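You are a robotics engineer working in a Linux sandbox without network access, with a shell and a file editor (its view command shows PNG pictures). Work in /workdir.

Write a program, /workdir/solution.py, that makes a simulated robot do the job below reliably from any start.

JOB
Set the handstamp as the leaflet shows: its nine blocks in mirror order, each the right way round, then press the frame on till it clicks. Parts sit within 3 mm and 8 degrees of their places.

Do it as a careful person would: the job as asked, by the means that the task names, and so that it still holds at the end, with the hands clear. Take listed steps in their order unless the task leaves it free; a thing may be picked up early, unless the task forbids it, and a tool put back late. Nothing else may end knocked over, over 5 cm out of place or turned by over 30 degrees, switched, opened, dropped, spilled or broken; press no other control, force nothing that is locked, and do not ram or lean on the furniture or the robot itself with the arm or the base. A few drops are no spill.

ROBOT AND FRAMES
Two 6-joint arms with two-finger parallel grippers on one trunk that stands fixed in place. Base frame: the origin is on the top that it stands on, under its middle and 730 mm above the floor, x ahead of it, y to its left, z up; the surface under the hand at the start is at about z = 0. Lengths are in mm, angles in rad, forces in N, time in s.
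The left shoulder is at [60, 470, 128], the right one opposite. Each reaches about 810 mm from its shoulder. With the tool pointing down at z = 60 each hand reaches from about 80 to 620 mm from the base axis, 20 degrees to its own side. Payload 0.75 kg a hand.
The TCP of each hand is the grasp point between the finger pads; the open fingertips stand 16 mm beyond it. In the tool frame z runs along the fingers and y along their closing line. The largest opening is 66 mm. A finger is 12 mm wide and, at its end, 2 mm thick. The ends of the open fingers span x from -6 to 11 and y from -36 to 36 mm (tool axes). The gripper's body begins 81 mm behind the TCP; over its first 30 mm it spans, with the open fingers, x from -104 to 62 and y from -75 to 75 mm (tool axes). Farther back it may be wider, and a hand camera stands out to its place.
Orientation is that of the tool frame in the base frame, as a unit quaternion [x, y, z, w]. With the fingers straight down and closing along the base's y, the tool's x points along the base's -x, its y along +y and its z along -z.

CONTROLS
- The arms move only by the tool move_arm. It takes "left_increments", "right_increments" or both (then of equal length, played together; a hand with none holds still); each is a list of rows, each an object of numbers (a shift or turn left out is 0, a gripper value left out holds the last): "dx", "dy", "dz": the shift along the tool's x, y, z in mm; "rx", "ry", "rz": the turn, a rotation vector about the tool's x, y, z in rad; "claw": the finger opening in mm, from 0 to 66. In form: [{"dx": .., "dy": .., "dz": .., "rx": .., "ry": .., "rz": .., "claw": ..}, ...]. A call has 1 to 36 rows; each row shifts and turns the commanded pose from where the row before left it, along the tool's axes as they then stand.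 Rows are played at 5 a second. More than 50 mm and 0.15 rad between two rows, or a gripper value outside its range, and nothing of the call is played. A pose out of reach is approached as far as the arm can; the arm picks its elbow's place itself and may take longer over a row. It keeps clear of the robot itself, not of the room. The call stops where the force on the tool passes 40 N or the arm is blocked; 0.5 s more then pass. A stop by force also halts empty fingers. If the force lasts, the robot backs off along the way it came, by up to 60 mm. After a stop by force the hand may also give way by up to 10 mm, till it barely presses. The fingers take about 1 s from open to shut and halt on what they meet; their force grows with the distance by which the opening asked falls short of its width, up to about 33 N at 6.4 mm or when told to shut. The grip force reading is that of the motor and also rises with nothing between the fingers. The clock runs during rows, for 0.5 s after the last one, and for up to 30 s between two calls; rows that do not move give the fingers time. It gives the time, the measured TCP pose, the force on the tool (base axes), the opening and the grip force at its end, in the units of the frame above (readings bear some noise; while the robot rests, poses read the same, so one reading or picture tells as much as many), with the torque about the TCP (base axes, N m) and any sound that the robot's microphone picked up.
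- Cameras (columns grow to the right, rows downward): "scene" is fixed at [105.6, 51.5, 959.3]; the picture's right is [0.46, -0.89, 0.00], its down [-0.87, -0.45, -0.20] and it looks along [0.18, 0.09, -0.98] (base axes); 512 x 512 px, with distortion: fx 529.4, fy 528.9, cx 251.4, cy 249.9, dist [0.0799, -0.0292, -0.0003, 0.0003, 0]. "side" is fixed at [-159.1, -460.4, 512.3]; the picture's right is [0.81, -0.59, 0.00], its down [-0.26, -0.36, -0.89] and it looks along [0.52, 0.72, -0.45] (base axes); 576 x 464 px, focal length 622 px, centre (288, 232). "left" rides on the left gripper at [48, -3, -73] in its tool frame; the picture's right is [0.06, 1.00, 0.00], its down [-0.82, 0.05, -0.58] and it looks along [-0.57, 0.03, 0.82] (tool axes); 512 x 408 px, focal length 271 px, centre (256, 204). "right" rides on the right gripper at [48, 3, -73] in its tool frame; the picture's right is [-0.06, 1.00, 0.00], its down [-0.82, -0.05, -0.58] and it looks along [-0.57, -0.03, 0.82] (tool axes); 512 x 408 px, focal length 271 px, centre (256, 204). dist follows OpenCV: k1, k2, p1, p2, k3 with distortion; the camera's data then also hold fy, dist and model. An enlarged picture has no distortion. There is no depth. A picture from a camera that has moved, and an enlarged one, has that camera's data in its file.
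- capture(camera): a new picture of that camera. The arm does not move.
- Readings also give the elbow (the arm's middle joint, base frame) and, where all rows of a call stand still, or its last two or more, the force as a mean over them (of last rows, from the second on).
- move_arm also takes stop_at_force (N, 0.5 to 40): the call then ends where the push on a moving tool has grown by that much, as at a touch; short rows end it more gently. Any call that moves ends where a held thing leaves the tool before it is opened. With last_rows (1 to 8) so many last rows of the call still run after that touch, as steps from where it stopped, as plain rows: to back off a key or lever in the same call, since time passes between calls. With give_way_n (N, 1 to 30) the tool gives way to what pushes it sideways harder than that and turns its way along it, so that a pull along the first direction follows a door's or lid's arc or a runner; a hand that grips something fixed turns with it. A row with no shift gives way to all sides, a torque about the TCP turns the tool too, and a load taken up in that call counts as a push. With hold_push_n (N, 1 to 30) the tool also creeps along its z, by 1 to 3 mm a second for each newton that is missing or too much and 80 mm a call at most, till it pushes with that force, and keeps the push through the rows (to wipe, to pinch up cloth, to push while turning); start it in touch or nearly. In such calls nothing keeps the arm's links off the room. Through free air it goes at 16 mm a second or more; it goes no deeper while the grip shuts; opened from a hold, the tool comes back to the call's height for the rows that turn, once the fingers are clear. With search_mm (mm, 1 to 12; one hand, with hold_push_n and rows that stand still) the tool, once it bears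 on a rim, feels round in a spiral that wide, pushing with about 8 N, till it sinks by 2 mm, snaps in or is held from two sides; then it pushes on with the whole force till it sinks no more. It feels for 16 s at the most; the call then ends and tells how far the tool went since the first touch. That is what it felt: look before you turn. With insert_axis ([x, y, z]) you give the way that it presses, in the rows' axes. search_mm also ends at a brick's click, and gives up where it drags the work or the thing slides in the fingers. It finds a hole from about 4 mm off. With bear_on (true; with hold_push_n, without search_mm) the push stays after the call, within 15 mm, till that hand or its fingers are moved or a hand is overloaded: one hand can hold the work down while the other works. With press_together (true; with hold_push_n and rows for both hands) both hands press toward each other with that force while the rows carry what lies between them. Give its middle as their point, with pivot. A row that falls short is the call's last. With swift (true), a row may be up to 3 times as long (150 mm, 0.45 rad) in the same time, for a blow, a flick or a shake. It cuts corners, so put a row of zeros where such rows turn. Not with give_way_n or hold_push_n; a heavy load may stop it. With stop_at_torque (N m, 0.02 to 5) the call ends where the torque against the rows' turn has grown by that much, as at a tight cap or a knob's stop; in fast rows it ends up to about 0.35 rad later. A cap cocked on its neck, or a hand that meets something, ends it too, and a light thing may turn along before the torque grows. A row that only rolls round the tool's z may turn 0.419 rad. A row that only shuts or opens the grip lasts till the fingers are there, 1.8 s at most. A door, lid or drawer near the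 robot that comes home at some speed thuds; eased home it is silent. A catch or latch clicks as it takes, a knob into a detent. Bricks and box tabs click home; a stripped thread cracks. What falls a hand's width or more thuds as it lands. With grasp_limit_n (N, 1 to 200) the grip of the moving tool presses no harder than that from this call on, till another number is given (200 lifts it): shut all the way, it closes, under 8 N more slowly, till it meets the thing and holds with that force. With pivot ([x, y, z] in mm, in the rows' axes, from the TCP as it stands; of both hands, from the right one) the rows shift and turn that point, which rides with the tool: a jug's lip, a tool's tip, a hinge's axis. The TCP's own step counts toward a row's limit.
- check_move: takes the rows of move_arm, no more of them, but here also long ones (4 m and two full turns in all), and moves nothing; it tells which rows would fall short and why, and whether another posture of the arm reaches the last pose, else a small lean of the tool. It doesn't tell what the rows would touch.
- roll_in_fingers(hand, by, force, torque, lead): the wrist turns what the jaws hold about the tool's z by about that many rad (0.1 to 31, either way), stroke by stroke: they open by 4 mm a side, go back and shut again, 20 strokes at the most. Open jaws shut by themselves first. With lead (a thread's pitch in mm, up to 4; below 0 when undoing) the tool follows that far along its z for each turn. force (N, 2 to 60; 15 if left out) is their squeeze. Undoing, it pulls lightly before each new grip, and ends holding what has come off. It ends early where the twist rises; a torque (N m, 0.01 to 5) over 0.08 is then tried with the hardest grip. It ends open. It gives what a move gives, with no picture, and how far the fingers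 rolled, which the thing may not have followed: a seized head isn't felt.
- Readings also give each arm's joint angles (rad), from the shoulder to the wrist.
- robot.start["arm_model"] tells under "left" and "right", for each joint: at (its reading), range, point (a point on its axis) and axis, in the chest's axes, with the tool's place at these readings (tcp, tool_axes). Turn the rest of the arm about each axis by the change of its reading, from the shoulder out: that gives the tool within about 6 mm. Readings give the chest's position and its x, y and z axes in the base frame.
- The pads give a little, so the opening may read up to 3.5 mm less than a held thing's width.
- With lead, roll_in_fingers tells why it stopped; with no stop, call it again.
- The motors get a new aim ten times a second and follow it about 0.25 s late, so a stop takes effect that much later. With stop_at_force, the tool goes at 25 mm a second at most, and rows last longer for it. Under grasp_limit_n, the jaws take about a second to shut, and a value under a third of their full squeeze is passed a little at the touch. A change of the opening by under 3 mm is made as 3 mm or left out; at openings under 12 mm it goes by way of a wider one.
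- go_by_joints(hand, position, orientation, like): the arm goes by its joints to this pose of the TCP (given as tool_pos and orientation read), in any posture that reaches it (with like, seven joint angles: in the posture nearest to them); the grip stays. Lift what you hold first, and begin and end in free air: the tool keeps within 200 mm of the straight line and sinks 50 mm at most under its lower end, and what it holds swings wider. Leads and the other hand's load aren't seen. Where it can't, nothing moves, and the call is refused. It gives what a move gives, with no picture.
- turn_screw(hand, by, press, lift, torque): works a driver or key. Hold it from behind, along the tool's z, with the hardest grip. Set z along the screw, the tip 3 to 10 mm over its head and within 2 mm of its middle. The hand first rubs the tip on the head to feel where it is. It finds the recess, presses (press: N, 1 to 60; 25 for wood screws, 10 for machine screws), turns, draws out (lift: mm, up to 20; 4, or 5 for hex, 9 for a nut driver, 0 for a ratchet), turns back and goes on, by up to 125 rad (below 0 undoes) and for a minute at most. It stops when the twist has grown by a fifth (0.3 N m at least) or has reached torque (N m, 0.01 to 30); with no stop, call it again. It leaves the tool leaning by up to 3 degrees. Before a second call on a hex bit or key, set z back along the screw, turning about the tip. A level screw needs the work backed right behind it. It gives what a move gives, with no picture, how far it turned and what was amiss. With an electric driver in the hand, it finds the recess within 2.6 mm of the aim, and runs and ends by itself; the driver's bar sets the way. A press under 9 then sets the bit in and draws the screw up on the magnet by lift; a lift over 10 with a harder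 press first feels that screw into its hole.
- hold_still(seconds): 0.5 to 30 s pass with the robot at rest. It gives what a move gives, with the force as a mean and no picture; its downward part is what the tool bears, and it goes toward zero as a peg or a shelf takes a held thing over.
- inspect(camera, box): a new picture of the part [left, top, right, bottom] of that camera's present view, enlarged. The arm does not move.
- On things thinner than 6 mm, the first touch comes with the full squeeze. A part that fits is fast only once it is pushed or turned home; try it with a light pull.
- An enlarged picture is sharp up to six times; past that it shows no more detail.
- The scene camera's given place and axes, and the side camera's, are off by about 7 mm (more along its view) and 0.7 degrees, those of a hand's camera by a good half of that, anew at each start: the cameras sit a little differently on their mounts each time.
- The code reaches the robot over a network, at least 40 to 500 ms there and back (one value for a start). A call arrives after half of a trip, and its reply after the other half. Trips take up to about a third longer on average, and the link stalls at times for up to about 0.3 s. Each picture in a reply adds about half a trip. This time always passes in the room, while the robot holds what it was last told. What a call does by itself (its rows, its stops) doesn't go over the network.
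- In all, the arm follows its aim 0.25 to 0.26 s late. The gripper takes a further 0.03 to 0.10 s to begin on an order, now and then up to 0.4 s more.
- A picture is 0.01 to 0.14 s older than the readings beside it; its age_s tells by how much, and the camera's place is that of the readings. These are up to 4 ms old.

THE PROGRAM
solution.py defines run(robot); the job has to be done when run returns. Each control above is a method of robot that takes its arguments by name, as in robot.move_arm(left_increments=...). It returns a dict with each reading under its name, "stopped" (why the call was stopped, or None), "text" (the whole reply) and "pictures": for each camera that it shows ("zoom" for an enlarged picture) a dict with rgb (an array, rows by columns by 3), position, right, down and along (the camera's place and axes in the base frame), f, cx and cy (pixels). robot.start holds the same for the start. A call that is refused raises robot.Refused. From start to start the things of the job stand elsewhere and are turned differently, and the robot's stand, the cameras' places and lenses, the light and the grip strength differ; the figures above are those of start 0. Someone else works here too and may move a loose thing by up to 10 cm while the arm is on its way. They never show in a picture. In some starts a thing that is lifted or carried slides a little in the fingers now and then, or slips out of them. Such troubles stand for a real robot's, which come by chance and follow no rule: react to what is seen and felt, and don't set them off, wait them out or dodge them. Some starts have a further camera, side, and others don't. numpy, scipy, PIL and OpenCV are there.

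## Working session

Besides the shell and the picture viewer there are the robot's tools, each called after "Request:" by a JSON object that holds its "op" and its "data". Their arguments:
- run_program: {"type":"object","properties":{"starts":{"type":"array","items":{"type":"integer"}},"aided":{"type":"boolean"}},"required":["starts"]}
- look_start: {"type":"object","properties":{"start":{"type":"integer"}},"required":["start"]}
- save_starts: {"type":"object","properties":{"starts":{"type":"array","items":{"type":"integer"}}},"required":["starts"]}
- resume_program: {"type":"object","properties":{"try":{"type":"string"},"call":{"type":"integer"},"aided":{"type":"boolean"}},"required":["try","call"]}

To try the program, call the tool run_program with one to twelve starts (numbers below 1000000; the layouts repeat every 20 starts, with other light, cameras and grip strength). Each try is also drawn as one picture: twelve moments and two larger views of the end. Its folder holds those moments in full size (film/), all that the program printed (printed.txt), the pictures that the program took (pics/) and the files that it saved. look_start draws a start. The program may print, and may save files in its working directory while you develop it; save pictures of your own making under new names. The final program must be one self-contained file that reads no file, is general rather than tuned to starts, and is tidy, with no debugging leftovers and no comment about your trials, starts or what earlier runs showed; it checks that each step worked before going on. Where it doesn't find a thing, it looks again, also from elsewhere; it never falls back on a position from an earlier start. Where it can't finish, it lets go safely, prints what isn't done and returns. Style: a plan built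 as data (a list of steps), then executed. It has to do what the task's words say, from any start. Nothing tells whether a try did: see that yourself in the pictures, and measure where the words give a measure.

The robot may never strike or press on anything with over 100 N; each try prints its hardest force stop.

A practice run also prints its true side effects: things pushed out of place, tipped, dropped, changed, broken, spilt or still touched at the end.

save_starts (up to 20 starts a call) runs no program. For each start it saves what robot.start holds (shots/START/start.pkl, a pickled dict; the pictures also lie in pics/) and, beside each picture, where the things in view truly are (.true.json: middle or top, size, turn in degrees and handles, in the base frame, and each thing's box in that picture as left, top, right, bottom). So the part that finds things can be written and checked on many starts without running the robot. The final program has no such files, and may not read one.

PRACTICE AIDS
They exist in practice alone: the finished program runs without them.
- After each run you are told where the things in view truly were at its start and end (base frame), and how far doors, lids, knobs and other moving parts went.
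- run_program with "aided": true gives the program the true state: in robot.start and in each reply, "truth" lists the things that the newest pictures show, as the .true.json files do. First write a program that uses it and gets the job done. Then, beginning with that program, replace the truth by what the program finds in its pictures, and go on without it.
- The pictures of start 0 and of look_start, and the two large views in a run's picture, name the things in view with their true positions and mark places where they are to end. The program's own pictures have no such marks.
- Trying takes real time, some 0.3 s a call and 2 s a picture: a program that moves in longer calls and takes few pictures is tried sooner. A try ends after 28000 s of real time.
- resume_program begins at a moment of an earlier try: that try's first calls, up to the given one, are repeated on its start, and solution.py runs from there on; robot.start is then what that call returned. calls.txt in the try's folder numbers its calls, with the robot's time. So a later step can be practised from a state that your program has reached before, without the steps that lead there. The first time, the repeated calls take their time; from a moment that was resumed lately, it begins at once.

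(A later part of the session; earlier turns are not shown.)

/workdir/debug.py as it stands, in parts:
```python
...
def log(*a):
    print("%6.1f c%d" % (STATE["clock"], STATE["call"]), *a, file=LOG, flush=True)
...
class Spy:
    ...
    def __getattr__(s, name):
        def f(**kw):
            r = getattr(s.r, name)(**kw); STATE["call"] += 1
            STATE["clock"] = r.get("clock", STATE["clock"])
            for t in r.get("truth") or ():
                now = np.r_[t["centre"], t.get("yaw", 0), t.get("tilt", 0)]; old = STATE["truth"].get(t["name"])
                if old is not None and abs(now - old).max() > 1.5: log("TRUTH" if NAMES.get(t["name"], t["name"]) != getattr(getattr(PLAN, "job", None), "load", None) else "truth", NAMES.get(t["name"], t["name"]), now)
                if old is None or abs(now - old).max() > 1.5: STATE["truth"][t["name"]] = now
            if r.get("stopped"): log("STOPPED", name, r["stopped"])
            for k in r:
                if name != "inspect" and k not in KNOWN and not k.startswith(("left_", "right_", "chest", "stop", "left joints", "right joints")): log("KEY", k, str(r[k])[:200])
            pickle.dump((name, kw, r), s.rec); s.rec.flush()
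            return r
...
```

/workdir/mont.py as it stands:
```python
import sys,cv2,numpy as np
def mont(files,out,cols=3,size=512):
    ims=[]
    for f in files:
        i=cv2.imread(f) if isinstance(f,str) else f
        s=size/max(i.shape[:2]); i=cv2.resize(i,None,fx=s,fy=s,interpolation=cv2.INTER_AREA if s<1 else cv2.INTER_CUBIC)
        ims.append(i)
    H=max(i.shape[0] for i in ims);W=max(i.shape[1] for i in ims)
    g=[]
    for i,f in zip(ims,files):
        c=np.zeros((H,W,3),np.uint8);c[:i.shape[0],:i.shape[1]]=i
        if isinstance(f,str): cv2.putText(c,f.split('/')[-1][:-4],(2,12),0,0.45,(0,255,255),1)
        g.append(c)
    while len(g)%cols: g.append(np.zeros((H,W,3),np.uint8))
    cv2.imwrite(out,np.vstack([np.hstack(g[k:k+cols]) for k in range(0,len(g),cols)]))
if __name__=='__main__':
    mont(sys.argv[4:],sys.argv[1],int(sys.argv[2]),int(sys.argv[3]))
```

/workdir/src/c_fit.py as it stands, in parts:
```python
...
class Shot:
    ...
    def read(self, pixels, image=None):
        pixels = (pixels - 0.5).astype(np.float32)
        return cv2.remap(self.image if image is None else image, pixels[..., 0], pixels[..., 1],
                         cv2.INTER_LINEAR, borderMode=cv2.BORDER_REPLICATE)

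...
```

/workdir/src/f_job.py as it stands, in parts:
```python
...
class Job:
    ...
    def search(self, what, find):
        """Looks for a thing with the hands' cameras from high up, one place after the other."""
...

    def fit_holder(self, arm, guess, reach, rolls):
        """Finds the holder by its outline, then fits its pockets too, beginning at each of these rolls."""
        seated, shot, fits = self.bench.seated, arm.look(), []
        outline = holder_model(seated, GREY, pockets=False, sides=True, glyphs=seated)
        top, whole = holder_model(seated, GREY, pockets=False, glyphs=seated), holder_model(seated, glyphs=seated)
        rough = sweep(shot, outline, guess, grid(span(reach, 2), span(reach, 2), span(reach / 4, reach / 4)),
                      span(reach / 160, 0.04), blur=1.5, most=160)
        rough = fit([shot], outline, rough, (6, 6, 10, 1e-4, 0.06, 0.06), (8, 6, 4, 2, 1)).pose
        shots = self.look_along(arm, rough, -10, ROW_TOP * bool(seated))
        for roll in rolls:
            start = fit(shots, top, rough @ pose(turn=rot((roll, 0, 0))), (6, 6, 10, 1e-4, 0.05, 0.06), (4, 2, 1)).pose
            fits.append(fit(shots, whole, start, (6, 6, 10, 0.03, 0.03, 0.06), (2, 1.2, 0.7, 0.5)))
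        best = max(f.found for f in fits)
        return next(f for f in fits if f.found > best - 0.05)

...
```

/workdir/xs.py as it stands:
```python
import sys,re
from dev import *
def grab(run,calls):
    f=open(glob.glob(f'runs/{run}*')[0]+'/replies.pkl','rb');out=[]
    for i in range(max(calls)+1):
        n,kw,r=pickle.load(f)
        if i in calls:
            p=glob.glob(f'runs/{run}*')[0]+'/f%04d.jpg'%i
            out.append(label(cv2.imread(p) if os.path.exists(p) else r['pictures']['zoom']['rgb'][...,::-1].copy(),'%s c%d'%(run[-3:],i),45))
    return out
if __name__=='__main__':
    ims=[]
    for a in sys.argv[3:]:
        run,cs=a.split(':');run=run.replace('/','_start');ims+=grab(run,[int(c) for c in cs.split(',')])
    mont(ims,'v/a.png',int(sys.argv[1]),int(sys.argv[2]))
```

```bash
cd /workdir; python3 st.py 027 | grep -E "END|SETBACK|\| |c[0-9]+ [a-z_]+ .*(moved|not|reach|slipp)| h([5-9]|[1-9][0-9]) | a[4-9] " | cut -c1-330; awk '/> lay_frame/{f=1} f' runs/027_start142/log.txt | cut -c1-200 | head -22
```

```text
027_start140 700.4 c467 END real 622
  c44   pick l M      a1 h1 s3 b0.75 p0.86-0.91 (-0.0 12.2 p0 0.90) (-0.0 14.5 p0 0.90) c61 sight_pocket block M has moved in the fingers t_pocket:0.68/0.68/55
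  c256  pick l 2      a1 h2 s3 b0.68 p0.82-0.88 (0.5 12.1 p0 0.97) (0.5 13.5 p0 0.91) c271 sight_pocket block 2 has moved in the fingers t_pocket:0.93/0.93/77
027_start141 947.0 c672 END real 828
  c239  pick l 7      a4 h0 s5 b0.87  (-0.1 11.1 p7 0.87) (0.0 12.5 p-0 0.95) relay
  c273  pick r 7      a2 h6 s3 b0.84 p0.95-0.98 (0.1 12.1 p0 0.99) 
  c357  pick l 3      a1 h7 s3 b0.84 p0.90-0.98 (-0.4 12.9 p0 1.00) 
  c456  pick r frame  a2 h13 s12 b0.68  (-34.1 1.9 p1 0.99) (-33.8 1.8 p8 0.96) (-34.7 1.9 p13 0.96) c520 sight_window the frame has moved in the fingers t_window:0.67/0.00/410 | c552 sight_window the frame has moved in the fingers t_window:0.87/0.00/476
027_start142 753.6 c518 END real 651
  c254  pick l 3      a1 h7 s3 b0.99 p0.89-0.96 (0.8 11.2 p-0 1.00) 
  c300  pick r 8      a3 h5 s3 b0.97 p0.56-1.00 (-0.9 12.8 p15 1.00) (-0.9 15.0 p16 1.00) c322 sight_pocket block 8 has moved in the fingers t_pocket:1.00/1.00/92
  c375  pick r frame  a2 h0 s1 b0.88  (-34.4 2.1 p0 0.99) c392 move_arm stopped in row 2 (right hand): the held thing left the tool;  | c397 sight_window the frame has moved in the fingers t_window:0.41/0.00/112 | c398 gauge the part has slipped out of the fingers
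027_start143 705.4 c483 END real 631
  c44   pick l M      a1 h3 s3 b0.85 p0.90-0.98 (-0.5 12.1 p-11 0.95) c45 head pan, tilt [-0.019, 1.101] | c46 head pan, tilt [-0.019, 1.101] | c48 head pan, tilt [-0.019, 1.101] | c50 head pan, tilt [-0.019, 1.101] | c51 head pan, tilt [-0.019, 1.101] | c53 head pan, tilt [-0.019, 1.101] | c54 head pan, tilt [-0.019, 1.101] | c
  c79   pick r I      a2 h3 s3 b0.99 p0.96-0.99 (-0.2 11.4 p0 1.00) c80 head pan, tilt [-0.019, 1.101] | c81 head pan, tilt [-0.019, 1.101] | c82 head pan, tilt [-0.019, 1.101] | c84 head pan, tilt [-0.019, 1.101] | c86 head pan, tilt [-0.019, 1.101] | c87 head pan, tilt [-0.019, 1.101] | c89 head pan, tilt [-0.019, 1.101] | c
  c116  pick r N      a1 h2 s3 b1.00 p0.96-1.00 (-1.0 11.4 p0 0.90) c117 head pan, tilt [-0.019, 1.101] | c118 head pan, tilt [-0.019, 1.101] | c120 head pan, tilt [-0.019, 1.101] | c122 head pan, tilt [-0.019, 1.101] | c123 head pan, tilt [-0.019, 1.101] | c125 head pan, tilt [-0.019, 1.101] | c126 head pan, tilt [-0.019, 1.1
  c147  pick l T      a1 h2 s3 b0.93 p0.91-0.99 (-0.6 11.4 p0 0.97) c148 head pan, tilt [-0.019, 1.101] | c149 head pan, tilt [-0.019, 1.101] | c150 head pan, tilt [-0.019, 1.101] | c151 head pan, tilt [-0.019, 1.101] | c153 head pan, tilt [-0.019, 1.101] | c155 head pan, tilt [-0.019, 1.101] | c156 head pan, tilt [-0.019, 1.1
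  c180  pick r 4      a1 h2 s3 b0.92 p0.96-1.00 (-1.1 12.3 p0 0.99) c181 head pan, tilt [-0.019, 1.101] | c182 head pan, tilt [-0.019, 1.101] | c183 head pan, tilt [-0.019, 1.101] | c185 head pan, tilt [-0.019, 1.101] | c187 head pan, tilt [-0.019, 1.101] | c188 head pan, tilt [-0.019, 1.101] | c190 head pan, tilt [-0.019, 1.1
  c212  pick l 7      a1 h2 s3 b0.92 p0.88-0.95 (1.3 13.1 p0 1.00) c213 head pan, tilt [-0.019, 1.101] | c214 head pan, tilt [-0.019, 1.101] | c215 head pan, tilt [-0.019, 1.101] | c216 head pan, tilt [-0.019, 1.101] | c218 head pan, tilt [-0.019, 1.101] | c220 head pan, tilt [-0.019, 1.101] | c221 head pan, tilt [-0.019, 1.1
  c246  pick l 2      a1 h3 s3 b0.93 p0.89-0.98 (-0.3 12.5 p0 0.97) c247 head pan, tilt [-0.019, 1.101] | c248 head pan, tilt [-0.019, 1.101] | c250 head pan, tilt [-0.019, 1.101] | c252 head pan, tilt [-0.019, 1.101] | c253 head pan, tilt [-0.019, 1.101] | c255 head pan, tilt [-0.019, 1.101] | c256 head pan, tilt [-0.019, 1.1
  c280  pick l 3      a1 h1 s3 b0.92 p0.87-0.95 (0.6 11.4 p0 0.99) c281 head pan, tilt [-0.019, 1.101] | c282 head pan, tilt [-0.019, 1.101] | c284 head pan, tilt [-0.019, 1.101] | c286 head pan, tilt [-0.019, 1.101] | c287 head pan, tilt [-0.019, 1.101] | c289 head pan, tilt [-0.019, 1.101] | c290 head pan, tilt [-0.019, 1.1
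  c307  pick r 8      a1 h5 s4 b0.96 p0.72-1.00 (-0.8 10.9 p0 0.98) c308 head pan, tilt [-0.019, 1.101] | c309 head pan, tilt [-0.019, 1.101] | c310 head pan, tilt [-0.019, 1.101] | c312 head pan, tilt [-0.019, 1.101] | c314 head pan, tilt [-0.019, 1.101] | c315 head pan, tilt [-0.019, 1.101] | c317 head pan, tilt [-0.019, 1.1
  c374  pick r frame  a1 h5 s4 b0.87  (-33.0 1.8 p-0 0.98) c375 head pan, tilt [-0.019, 1.101] | c377 head pan, tilt [-0.019, 1.101] | c379 head pan, tilt [-0.019, 1.101] | c380 head pan, tilt [-0.019, 1.101] | c382 head pan, tilt [-0.019, 1.101] | c383 head pan, tilt [-0.019, 1.101] | c384 head pan, tilt [-0.019, 1.1
  c437  press_frame   a2 h0 s10   c438 head pan, tilt [-0.019, 1.101] | c439 head pan, tilt [-0.019, 1.101] | c443 head pan, tilt [-0.019, 1.101] | c444 head pan, tilt [-0.019, 1.101] | c448 head pan, tilt [-0.019, 1.101] | c449 head pan, tilt [-0.019, 1.101] | c453 head pan, tilt [-0.019, 1.1
027_start144 1104.7 c611 END real 869
  c130  pick r N      a1 h13 s3 b0.95 p0.98-1.00 (-0.6 12.7 p15 1.00) c144 right hand out of reach, approached as far as the arm can row 22 (row 
  c286  pick l 7      a2 h5 s3 b0.94 p0.88-0.94 (-0.5 13.0 p-11 0.99) 
  c412  pick l 8      a1 h7 s3 b0.84 p0.70-1.00 (0.6 13.9 p-11 0.97) 
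  c480  pick l frame  a1 h6 s4 b0.81  (-32.6 2.3 p-12 0.99) (-32.4 2.2 p-13 1.00) c522 sight_window the frame has moved in the fingers t_window:1.00/0.00/750
027_start145 734.2 c446 END real 610
027_start146 1040.2 c580 END real 829
  c335  pick r 8      a1 h5 s3 b0.88 p0.20-1.00 (0.4 12.8 p0 0.90) 
  c398  pick r frame  a2 h1 s7 b0.68  (-32.2 1.6 p1 0.92) (-30.6 1.6 p1 0.90) c426 sight_row the right camera does not find the row of blocks t_window:0. | relay
027_start147 884.1 c527 END real 757
  c54   pick l M      a2 h2 s3 b0.83 p0.94-0.96 (-1.4 12.9 p-11 0.86) (-1.3 13.8 p-11 0.97) c73 sight_pocket block M has moved in the fingers t_pocket:0.86/0.86/70
  c94   pick r I      a1 h2 s3 b0.88 p0.91-0.99 (0.1 11.7 p0 1.00) (0.0 13.0 p-0 1.00) c110 sight_pocket block I has moved in the fingers t_pocket:1.00/1.00/62
  c226  pick l 7      a1 h2 s3 b0.95 p0.86-0.90 (0.1 11.1 p0 0.98) (0.2 12.5 p0 0.98) c243 sight_pocket block 7 has moved in the fingers t_pocket:0.98/0.98/61
  c326  pick r 8      a1 h6 s3 b0.92 p0.78-1.00 (-0.8 11.7 p7 1.00) 
  c393  pick r frame  a1 h5 s7 b0.79  (-34.6 2.0 p0 0.97) (-34.8 2.1 p3 0.96) c448 sight_window the frame has moved in the fingers t_window:0.92/0.00/617
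027_start148 957.3 c528 END real 773
  c389  pick r frame  a2 h6 s6 b0.80  (-33.1 2.5 p0 1.00) (-33.1 2.5 p-2 1.00) c428 sight_window the frame has moved in the fingers t_window:1.00/0.00/550
027_start149 864.0 c565 END real 755
  c49   pick l M      a2 h7 s3 b0.75 p0.89-0.97 (-1.1 12.5 p-11 0.90) 
  c132  pick r N      a1 h12 s3 b0.72 p0.95-0.99 (0.8 12.6 p0 0.93) 
  c194  pick l T      a1 h8 s3 b0.93 p0.93-0.99 (0.7 11.9 p0 0.97) 
  c371  pick r 8      a1 h16 s3 b0.87 p0.91-1.00 (-0.2 12.1 p0 0.97) 
027_start150 799.0 c528 END real 669
  c78   pick r I      a6 h0 s6 b0.97  (-0.1 13.0 p-9 0.95) (-0.1 13.2 p-9 0.93) relay
  c153  pick r N      a1 h6 s3 b0.92 p0.97-0.99 (0.1 11.9 p0 0.94) 
  c196  pick l T      a2 h7 s3 b0.88 p0.93-0.98 (-0.2 12.7 p-11 0.97) 
  c375  pick r 8      a1 h5 s4 b0.93 p0.82-1.00 (0.5 12.4 p0 1.00) 
027_start151 814.9 c524 END real 696
  c54   pick l M      a2 h5 s3 b0.88 p0.84-0.98 (-0.1 12.7 p-11 0.94) 
  c304  pick l 2      a1 h5 s3 b0.93 p0.83-0.94 (0.2 11.3 p0 0.96) 
  c345  pick l 3      a1 h6 s3 b0.91 p0.88-0.94 (0.2 12.6 p0 0.98) 
 606.5 c371 > lay_frame
 606.5 c371   plan_frame right [-34.   0.] 88.68912376591652 180.0 
 616.1 c375   sight_row r 7 H [-44.03 233.65  61.43   3.16   0.83  -0.86] ight_row:0.88/0.91/1056
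 616.1 c375 > pick r frame 48 200
 619.6 c377   sight_frame r 25 d [-3.07 -4.8   0.4   0.17] tip [-29.49   7.66 110.48  -0.13   0.39  -0.29] ht_frame:0.89/0.00/577
 623.6 c379   sight_frame r 10 d [-0.79  3.84 -0.94  0.55] tip [-34.05  -6.73  32.6    2.97  -0.2   -0.39] ht_frame:0.93/0.00/517
 628.5 c381   approach miss [ 0.95  0.42  2.13  0.12 -0.1  -0.07] 
 628.5 c382   sight_frame r 8 d [0.53 0.91 0.97 0.17] tip [-34.11  -1.37  21.54   0.21  -0.04  -0.25] ht_frame:0.89/0.00/560
 633.5 c384   approach miss [ 0.78 -0.25 -1.21  0.05 -0.11 -0.11] 
 633.5 c385   sight_frame r 8 d [0.25 0.05 0.38 0.02] tip [-34.49  -0.64  18.48  -0.29  -0.01  -0.13] ht_frame:0.88/0.00/558
 637.4 c386   sink 17.7 [337.95 -61.96  29.67] F [0.0, 1.1, 1.1] 
 639.0 c387   grip 0 200 (34.8, 32.7) 
 641.4 c391   gauge r held [-34.42   0.05   2.11  -0.14   0.09  -0.35] measure:0.99/0.00/778
 642.6 c392 STOPPED move_arm stopped in row 2 (right hand): the held thing left the tool; the commanded pose is now the measured one
 646.0 c397 SETBACK sight_window the frame has moved in the fingers t_window:0.41/0.00/112
 648.3 c398 SETBACK gauge the part has slipped out of the fingers 
 648.3 c398 > let_go
 653.5 c399 > prepare
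 653.5 c414   take_stock H [220.03  51.56 -90.91] seated MINT47238 | A[209, 311, -76] 6[201, -206, -86] K[266, -206, -96] | F [327.17 -22.76 -91.95] nd_frame:0.99/0.00/698
 653.5 c414 > true_arms
 653.5 c414 > set_block M
 653.5 c414 > set_block I
```

```bash
cd /workdir && sed -i 's/"stop", "left joints"/"stop", "head", "left joints"/' debug.py; awk '/> lay_frame/{f=1} f' runs/027_start146/log.txt | cut -c1-220 | sed -n '3p;10,24p'; awk '/> lay_frame/{f=1} f' runs/027_start141/log.txt | grep -E "sight_window|sink|gauge|SETBACK" | sed 's/held.*t_window/ /' | cut -c1-150 | head -50
```

```text
 778.2 c398   sight_row r 7 H [ 58.28 246.42  60.9   -3.52   0.06   0.72] ight_row:0.74/0.72/881
 800.4 c407   grip 0 200 (34.9, 32.3) 
 803.1 c411   gauge r held [-32.23   0.04   1.58  -0.82   0.64  -0.26] measure:0.92/0.00/715
 811.0 c416   sight_row r 6 H [ 58.2  246.84  60.8   -3.58   0.29   0.55] t_window:0.97/0.00/785 ight_row:0.65/0.60/1045
 811.0 c416   sight_window r 6 OFF [-0.26  1.12 58.94 -0.04 -0.2   0.17] held [-31.79   0.01   1.46  -1.08   0.59  -0.25] 
 817.4 c418   approach 20 miss [-0.47  0.55  0.03 -0.18  0.2   0.02] 
 817.4 c421   sight_row r 3 H [ 58.67 248.68  62.67  -3.7    1.21   0.26] t_window:0.96/0.00/787 ight_row:0.61/0.60/891
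 817.4 c421   sight_window r 3 OFF [ 1.39  0.98 35.2   0.22  1.    0.26] held [-31.74   0.01   1.44  -1.21   0.7   -0.25] 
 823.7 c423   approach 10 miss [-1.32 -0.41 -0.78 -0.18 -0.13 -0.05] 
 823.7 c426 SETBACK sight_row the right camera does not find the row of blocks t_window:0.93/0.00/731 ight_row:0.43/0.41/457
 823.7 c426 > let_go
 823.7 c426 > put_down r
 830.7 c431   gauge r held [-30.57   0.06   1.57  -0.71   0.99  -0.15] measure:0.90/0.00/696
 840.0 c434   approach miss [-0.11 -0.63 -0.99 -0.15  0.07 -0.16] 
 841.9 c435   sink 3 [ 374.3 -142.5   36.3] F [1.0, 0.6, 1.7] 
 843.8 c436   sink 3 [ 374.79 -142.08   33.99] F [0.8, 1.3, 2.0] 
 773.9 c467   sink 18.5 [ 396.29 -161.62   27.43] F [0.5, 0.6, 1.8] 
 778.0 c472   gauge r held [-34.07   0.29   1.9    6.5    0.63  -0.44] measure:0.99/0.00/782
 784.2 c477   sight_window r 6 OFF [ 0.29  1.79 55.95 -0.36  0.27  0.22] held [-34.11   0.33   1.98   6.44   0.62  -0.46] 
 788.7 c482   sight_window r 3 OFF [-0.67 -0.98 39.04  0.5  -0.2  -0.18] held [-34.12   0.26   1.99   6.02   0.67  -0.43] 
 793.0 c487   sight_window r 0 OFF [-0.56 -0.03 19.9   0.4  -0.32 -0.09] held [-34.1    0.23   2.     5.59   0.66  -0.4 ] 
 795.5 c488   sink 9.3 [265.85 -88.71  92.71] F [1.1, 1.7, 11.9] 
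 795.5 c491   sight_window r 0 OFF [ 0.42 -1.24 14.48  0.18 -0.16  0.26] held [-34.16   0.29   1.9    5.62   0.74  -0.33] 
 801.5 c497   sight_window r 0 OFF [-0.21 -0.47 20.78 -0.1   0.08 -0.44] held [-34.16   0.25   1.82   5.24   0.65  -0.3 ] 
 805.8 c502   sight_window r 0 OFF [-0.59  2.08 19.82  0.56  0.14  0.39] held [-34.12   0.24   1.85   4.78   0.68  -0.3 ] 
 810.1 c507   sight_window r 0 OFF [-1.05 -0.92 19.24  0.24 -0.   -0.21] held [-34.14   0.23   1.87   4.58   0.68  -0.28] 
 814.3 c512   sight_window r 0 OFF [-0.96  0.19 21.89 -0.24 -0.06  0.02] held [-34.13   0.23   1.89   4.36   0.65  -0.26] 
 817.0 c513   sink 11.3 [264.35 -88.69  90.55] F [-0.6, -0.7, 6.3] 
 817.0 c516   sight_window r 0 OFF [ 0.53  0.24 12.36  0.03 -1.36  0.06] held [-34.04   0.06   2.5    4.38   1.54  -0.13] 
 819.7 c517   sink 10.4 [265.74 -89.29  85.44] F [-1.2, -1.5, 19.2] 
 819.7 c520 SETBACK sight_window the frame has moved in the fingers t_window:0.67/0.00/410
 824.2 c526   gauge r True held [-33.78   0.18   1.81   2.72   8.     0.7 ] measure:0.96/0.00/741
 828.3 c530   sight_window r 6 OFF [ 0.67  0.95 57.04  0.26  0.72 -0.96] held [-34.43   0.19   1.61   2.57   7.65   0.65] 
 832.9 c535   sight_window r 3 OFF [ 0.52  0.18 37.23  0.37  0.2   0.28] held [-34.45   0.18   1.62   2.38   7.71   0.63] 
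 837.3 c540   sight_window r 0 OFF [-0.02 -0.28 20.19  0.01 -0.17 -0.13] held [-34.44   0.17   1.66   2.25   7.73   0.63] 
 839.8 c541   sink 9.6 [264.26 -87.    89.32] F [0.7, 1.2, 3.5] 
 839.8 c544   sight_window r 0 OFF [ 1.6   0.28 13.29  0.25 -1.12  0.27] held [-35.15   0.17   1.7    2.2    8.4    0.75] 
 841.9 c545   sink 2.7 [264.07 -87.41  87.81] F [-0.2, 1.2, 3.4] 
 841.9 c548   sight_window r 0 OFF [ 1.58  0.16 12.23  0.43 -2.16  0.27] held [-35.27   0.16   1.68   1.97   9.3    0.83] 
 844.6 c549   sink 10.2 [264.53 -87.59  82.2 ] F [-1.4, -1.7, 14.7] 
 844.6 c552 SETBACK sight_window the frame has moved in the fingers t_window:0.87/0.00/476
 849.1 c558   gauge r True held [-34.66   0.13   1.93   1.11  12.72   0.87] measure:0.96/0.00/719
 853.2 c562   sight_window r 6 OFF [ 1.78  1.16 58.25  0.27  0.73 -0.74] held [-34.66   0.11   1.47   0.94  12.41   0.86] 
 857.6 c567   sight_window r 3 OFF [-0.68 -0.22 36.19  0.53 -0.12  0.31] held [-34.7    0.09   1.47   0.79  12.48   0.83] 
 861.9 c572   sight_window r 0 OFF [ 0.68  0.35 21.29 -0.   -0.11  0.12] held [-34.67   0.1    1.45   0.71  12.47   0.79] 
 864.7 c573   sink 10.7 [264.57 -85.43  89.49] F [0.4, 0.2, 8.2] 
 864.7 c576   sight_window r 0 OFF [ 1.48 -0.66 14.93 -0.18 -0.55  0.25] held [-34.66   0.13   1.51   0.96  12.83   0.84] 
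 870.7 c582   sight_window r 0 OFF [ 0.13  0.02 20.    0.23 -1.12  0.44] held [-34.71   0.1    1.44   0.85  13.12   0.79] 
 875.0 c587   sight_window r 0 OFF [-1.09  0.51 20.4   0.63  0.3  -0.3 ] held [-34.69   0.07   1.53   0.62  13.15   0.76] 
 877.5 c588   sink 9.8 [264.29 -86.14  90.13] F [-0.3, 1.2, 12.1] 
 877.5 c591   sight_window r 0 OFF [ 0.66 -0.8  14.77  0.05 -0.15  0.26] held [-34.74   0.13   1.48   0.87  13.08   0.78] 
 883.5 c597   sight_window r 0 OFF [-1.15 -0.18 21.53  0.28 -0.01 -0.1 ] held [-34.7    0.11   1.46   0.79  13.03   0.75] 
 887.8 c602   sight_window r 0 OFF [-0.66  1.34 20.68  0.04 -0.12  0.03] held [-34.68   0.07   1.56   0.52  13.07   0.68] 
 890.5 c603   sink 10.1 [263.19 -86.79  89.89] F [0.5, 3.1, 14.6] 
 890.5 c606   sight_window r 0 OFF [ 0.09  0.95 14.88  0.07 -0.05 -0.25] held [-34.74   0.06   1.54   0.41  13.     0.69] 
 896.5 c612   sight_window r 0 OFF [ 0.07 -0.47 19.5  -0.23  0.15  0.66] held [-34.72   0.09   1.39   0.45  12.88   0.66] 
 900.7 c617   sight_window r 0 OFF [ 1.29 -1.08 20.46  0.16 -0.05  0.05] held [-34.69   0.09   1.41   0.49  12.89   0.67] 
 903.2 c618   sink 9.9 [264.19 -86.69  86.19] F [0.3, 1.0, 2.2] 
 903.2 c621   sight_window r 0 OFF [ 0.6  -0.48 10.66 -0.11  0.02  0.17] held [-35.25   0.09   1.51   0.64  12.8    0.67] 
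 905.7 c622   sink 8.7 [263.66 -86.95  78.01] F [0.7, 0.7, 1.2] 
 905.7 c625   sight_window r 0 OFF [ 0.76  0.11  2.41 -0.11 -0.1   0.08] held [-35.53   0.09   1.54   0.7   12.76   0.67] 
 925.2 c643   sink 2.5 [265.52 -56.06  88.88] F [1.0, 2.0, 1.5] ht_stamp:0.99/0.00/201
 926.8 c644   sink 2.5 [265.13 -56.36  86.98] F [0.5, 1.0, 1.0] 
 928.3 c645   sink 2.5 [265.42 -55.68  85.76] F [0.4, 0.9, 7.9] 
 930.1 c646   sink 2.5 [265.53 -55.29  85.65] F [1.1, 0.8, 15.1] 
 931.7 c647   sink 2.5 [265.54 -55.18  85.64] F [0.8, -0.3, 16.2] 
```

```bash
cd /workdir && grep -E "true_up|sight_holder|sight_row" runs/027_start146/log.txt | cut -c1-170 | head -24; grep "sight_pocket r" runs/027_start146/log.txt | sed 's/off.*H/H/' | cut -c1-120 | tail -12;  python3 xs.py 3 520 027/146:396,397,398,424,425,426
```

```text
  30.6 c27   true_up seen [11.65  5.65  2.52 -0.02  1.29  1.82] zero [ -2.  -4.  -3.   7.  -9. -35.] 
  41.8 c32   true_up seen [15.48  4.7   0.31  5.06 -0.31  0.15] zero [ -1.  -5.  -3. -65. -37. -22.] 
  41.8 c32   sight_holder r [ 57.2  247.39  60.42   0.7    0.13   0.7 ] 
  61.5 c39   true_up seen [15.36  7.38  2.91  0.01 -1.18  1.16] zero [ -1.  -1.  -4.   7. -15.  19.] 
  72.0 c44   true_up seen [11.3   5.73 -0.   -1.73 -0.03  0.33] zero [-2. -1. -5. 31. -7. 23.] 
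  72.0 c44   sight_holder l [ 54.31 273.62  60.05  -0.3    0.11   0.66] 
 778.2 c398   sight_row r 7 H [ 58.28 246.42  60.9   -3.52   0.06   0.72] ight_row:0.74/0.72/881
 811.0 c416   sight_row r 6 H [ 58.2  246.84  60.8   -3.58   0.29   0.55] t_window:0.97/0.00/785 ight_row:0.65/0.60/1045
 817.4 c421   sight_row r 3 H [ 58.67 248.68  62.67  -3.7    1.21   0.26] t_window:0.96/0.00/787 ight_row:0.61/0.60/891
 823.7 c426 SETBACK sight_row the right camera does not find the row of blocks t_window:0.93/0.00/731 ight_row:0.43/0.41/457
 879.2 c464   true_up seen [11.94  5.64  2.36 -0.04  2.    2.28] zero [ -2.  -4.  -3.  12. -19. -43.] 
 892.0 c469   true_up seen [19.07  4.84 -0.95 -0.01 -0.87 -0.26] zero [ -4.  -4.  -1.   4.  -7. -39.] 
 892.0 c469   sight_holder r [ 57.62 266.24  59.99  -0.03   0.07   0.66] 
 921.2 c490   sight_row r 7 H [ 58.13 265.93  62.03  -0.16   0.25   0.7 ] ight_row:0.72/0.71/856
 965.1 c514   sight_row r 6 H [ 58.22 266.02  62.28  -0.16   0.26   0.63] t_window:0.98/0.00/810 ight_row:0.65/0.61/1055
 971.8 c519   sight_row r 3 H [ 58.36 265.82  62.42  -0.25   0.4    0.69] t_window:0.98/0.00/811 ight_row:0.68/0.66/1002
 978.1 c524   sight_row r 0 H [ 58.54 265.57  61.69  -0.23   0.32   0.78] t_window:0.98/0.00/762 ight_row:0.67/0.73/884
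 982.2 c528   sight_row r 0 H [ 58.79 266.05  62.01   0.07   0.66   0.8 ] t_window:0.98/0.00/535 ight_row:0.71/0.71/891
 986.3 c532   sight_row r 0 H [ 58.77 265.68  61.49  -0.04   0.64   0.6 ] t_window:1.00/0.00/286 ight_row:0.79/0.73/1091
 997.0 c539   sight_row r 6 H [ 56.79 266.19  59.71  -0.08   1.51   0.71] ight_row:0.90/0.89/879
1003.4 c544   sight_row r 3 H [ 57.13 266.24  60.16  -0.12   1.76   0.56] ight_row:0.91/0.90/867
1009.6 c549   sight_row r 3 H [ 57.21 266.16  59.95  -0.11   1.77   0.63] ight_row:0.91/0.92/888
 445.4 c223   sight_pocket r 3 H [ 54.51 249.44  60.07  -4.23  -0.29   0.57] t_pocket:0.93/0.93/55 t_pocket:0.93/0.00/22
 450.4 c226   sight_pocket r 0 H [ 54.9  250.34  59.65  -3.32  -0.53   0.4 ] t_pocket:0.93/0.93/55 t_pocket:0.98/0.00/19
 457.4 c230   sight_pocket r 0 H [ 54.98 250.3   59.9   -2.07  -1.08   0.45] t_pocket:0.95/0.95/56 t_pocket:0.99/0.00/21
 460.3 c232   sight_pocket r 0 H [ 54.98 250.78  59.42  -1.98  -1.02   0.39] t_pocket:0.98/0.98/58 t_pocket:1.00/0.00/19
 707.1 c351   sight_pocket r 6 H [ -5.4  246.37  58.78  -2.16  -1.08   1.43] t_pocket:0.97/0.97/89 t_pocket:0.74/0.00/10
 712.5 c354   sight_pocket r 3 H [ -4.34 248.2   58.34  -2.25  -1.03   1.1 ] t_pocket:0.98/0.98/90 t_pocket:0.78/0.00/73
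 717.9 c357   sight_pocket r 0 H [ -4.98 249.57  58.27  -2.59  -1.18   1.04] t_pocket:0.91/0.91/84 t_pocket:0.99/0.00/87
 723.0 c360   sight_pocket r 0 H [ -5.3  249.98  59.62  -2.85  -1.24   1.03] t_pocket:0.92/0.92/85 t_pocket:0.98/0.00/82
 728.0 c363   sight_pocket r 0 H [ -4.07 249.61  58.56  -2.94  -1.24   0.98] t_pocket:0.87/0.87/80 t_pocket:1.00/0.00/60
 734.9 c367   sight_pocket r 0 H [ -5.3  249.66  58.61  -3.19  -1.25   1.02] t_pocket:0.96/0.96/88 t_pocket:1.00/0.00/87
 739.8 c370   sight_pocket r 0 H [ -5.14 249.24  58.7   -3.3   -1.36   1.03] t_pocket:0.92/0.92/85 t_pocket:1.00/0.00/81
 742.7 c372   sight_pocket r 0 H [ -4.29 249.92  58.46  -3.36  -1.36   0.92] t_pocket:1.00/1.00/92 t_pocket:1.00/0.00/56
```

View /workdir/v/a.png

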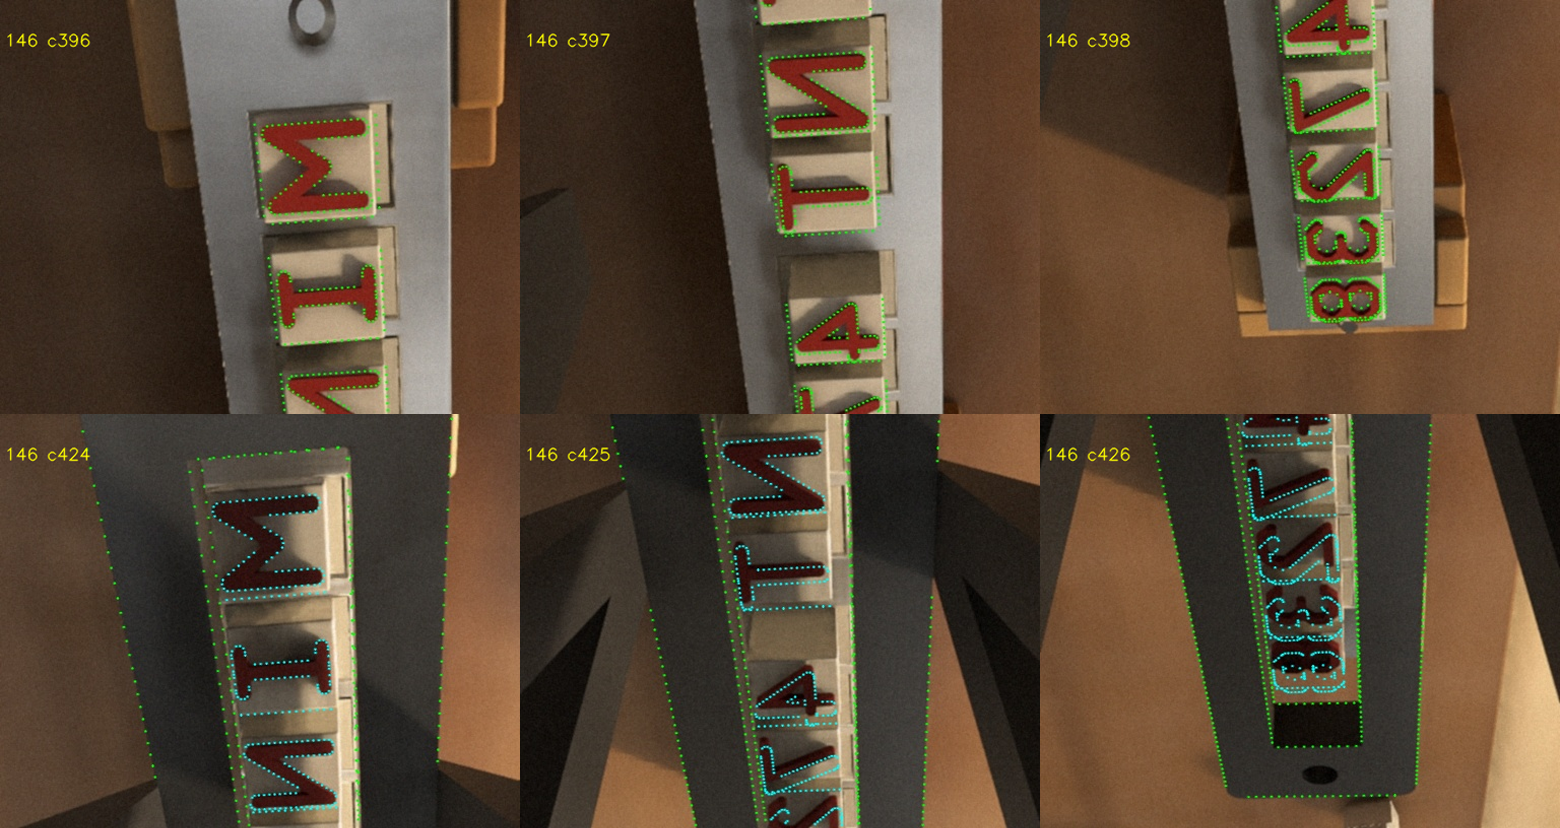

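```bash
cd /workdir && cat > t_roll.py <<'EOF'
from dev import *
import re
# first along-view truing of each arm: chosen roll vs. what later pocket fits converge to
for d in sorted(glob.glob('runs/02[47]_*')):
    L=open(d+'/log.txt').read().split('\n');out=[]
    for s in 'rl':
        f=[l for l in L if f'fit_holder {s} 8' in l][0].split('fit_holder')[1].replace('[',' ').split()
        P=[re.search(r'H \[(.*?)\]',l).group(1).split() for l in L if f'sight_pocket {s} 0' in l]
        r=np.array([float(p[3]) for p in P])
        out.append('%s found %s roll %5.1f later %5.1f +-%.1f'%(s,f[2],float(f[6]),np.median(r),r.std()))
    print(d[-3:],' | '.join(out))
EOF
python3 t_roll.py
```

```text
103 r found 0.68 roll   2.4 later  -2.6 +-0.5 | l found 0.66 roll   0.8 later   0.5 +-0.9
104 r found 0.71 roll   6.0 later   0.2 +-0.6 | l found 0.97 roll   2.7 later  -0.5 +-0.3
106 r found 0.93 roll   1.7 later  -0.3 +-0.4 | l found 0.93 roll  -3.5 later   1.5 +-0.9
117 r found 0.69 roll   2.5 later   0.8 +-0.5 | l found 0.93 roll  -2.2 later   1.5 +-0.3
118 r found 0.94 roll   3.9 later   1.3 +-0.5 | l found 0.89 roll  -3.7 later   0.5 +-0.4
119 r found 0.93 roll  -1.1 later   1.4 +-1.6 | l found 0.92 roll  -0.8 later  -1.6 +-0.2
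129 r found 0.89 roll  -5.6 later   3.6 +-0.3 | l found 0.94 roll  -3.5 later   0.9 +-0.5
130 r found 0.93 roll   1.1 later   0.5 +-0.5 | l found 0.97 roll   4.3 later  -2.1 +-0.2
131 r found 0.69 roll   1.0 later   1.2 +-0.5 | l found 0.91 roll  -7.1 later   2.7 +-0.7
135 r found 0.92 roll  -4.6 later   1.8 +-0.4 | l found 0.95 roll   0.1 later   0.8 +-0.7
140 r found 0.95 roll   4.5 later   2.0 +-0.8 | l found 0.90 roll  -7.0 later   1.6 +-0.5
141 r found 0.68 roll   1.4 later  -1.0 +-0.4 | l found 0.89 roll  -5.0 later   1.4 +-0.3
142 r found 0.87 roll  -4.0 later   3.0 +-0.3 | l found 0.97 roll   6.9 later  -0.8 +-0.3
143 r found 0.94 roll   2.1 later  -0.4 +-1.0 | l found 0.91 roll   0.5 later   0.2 +-0.4
144 r found 0.92 roll   4.2 later   5.8 +-0.8 | l found 0.97 roll   1.6 later   0.6 +-0.4
145 r found 0.88 roll   1.2 later  -0.2 +-0.4 | l found 0.89 roll  -5.9 later  -1.1 +-1.1
146 r found 0.90 roll   5.1 later  -2.9 +-0.9 | l found 0.91 roll  -1.6 later  -0.7 +-1.0
147 r found 0.70 roll   4.9 later   1.3 +-0.1 | l found 0.91 roll  -1.8 later   0.8 +-0.4
148 r found 0.87 roll   1.8 later  -1.2 +-0.8 | l found 0.90 roll  -2.5 later   1.0 +-0.3
149 r found 0.66 roll   1.5 later  -0.2 +-0.9 | l found 0.88 roll  -1.8 later   0.9 +-0.4
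150 r found 0.93 roll   2.7 later  -0.3 +-0.8 | l found 0.92 roll   1.2 later  -0.1 +-0.2
151 r found 0.68 roll   1.0 later  -2.7 +-0.3 | l found 0.84 roll  -5.6 later   2.4 +-1.0
```

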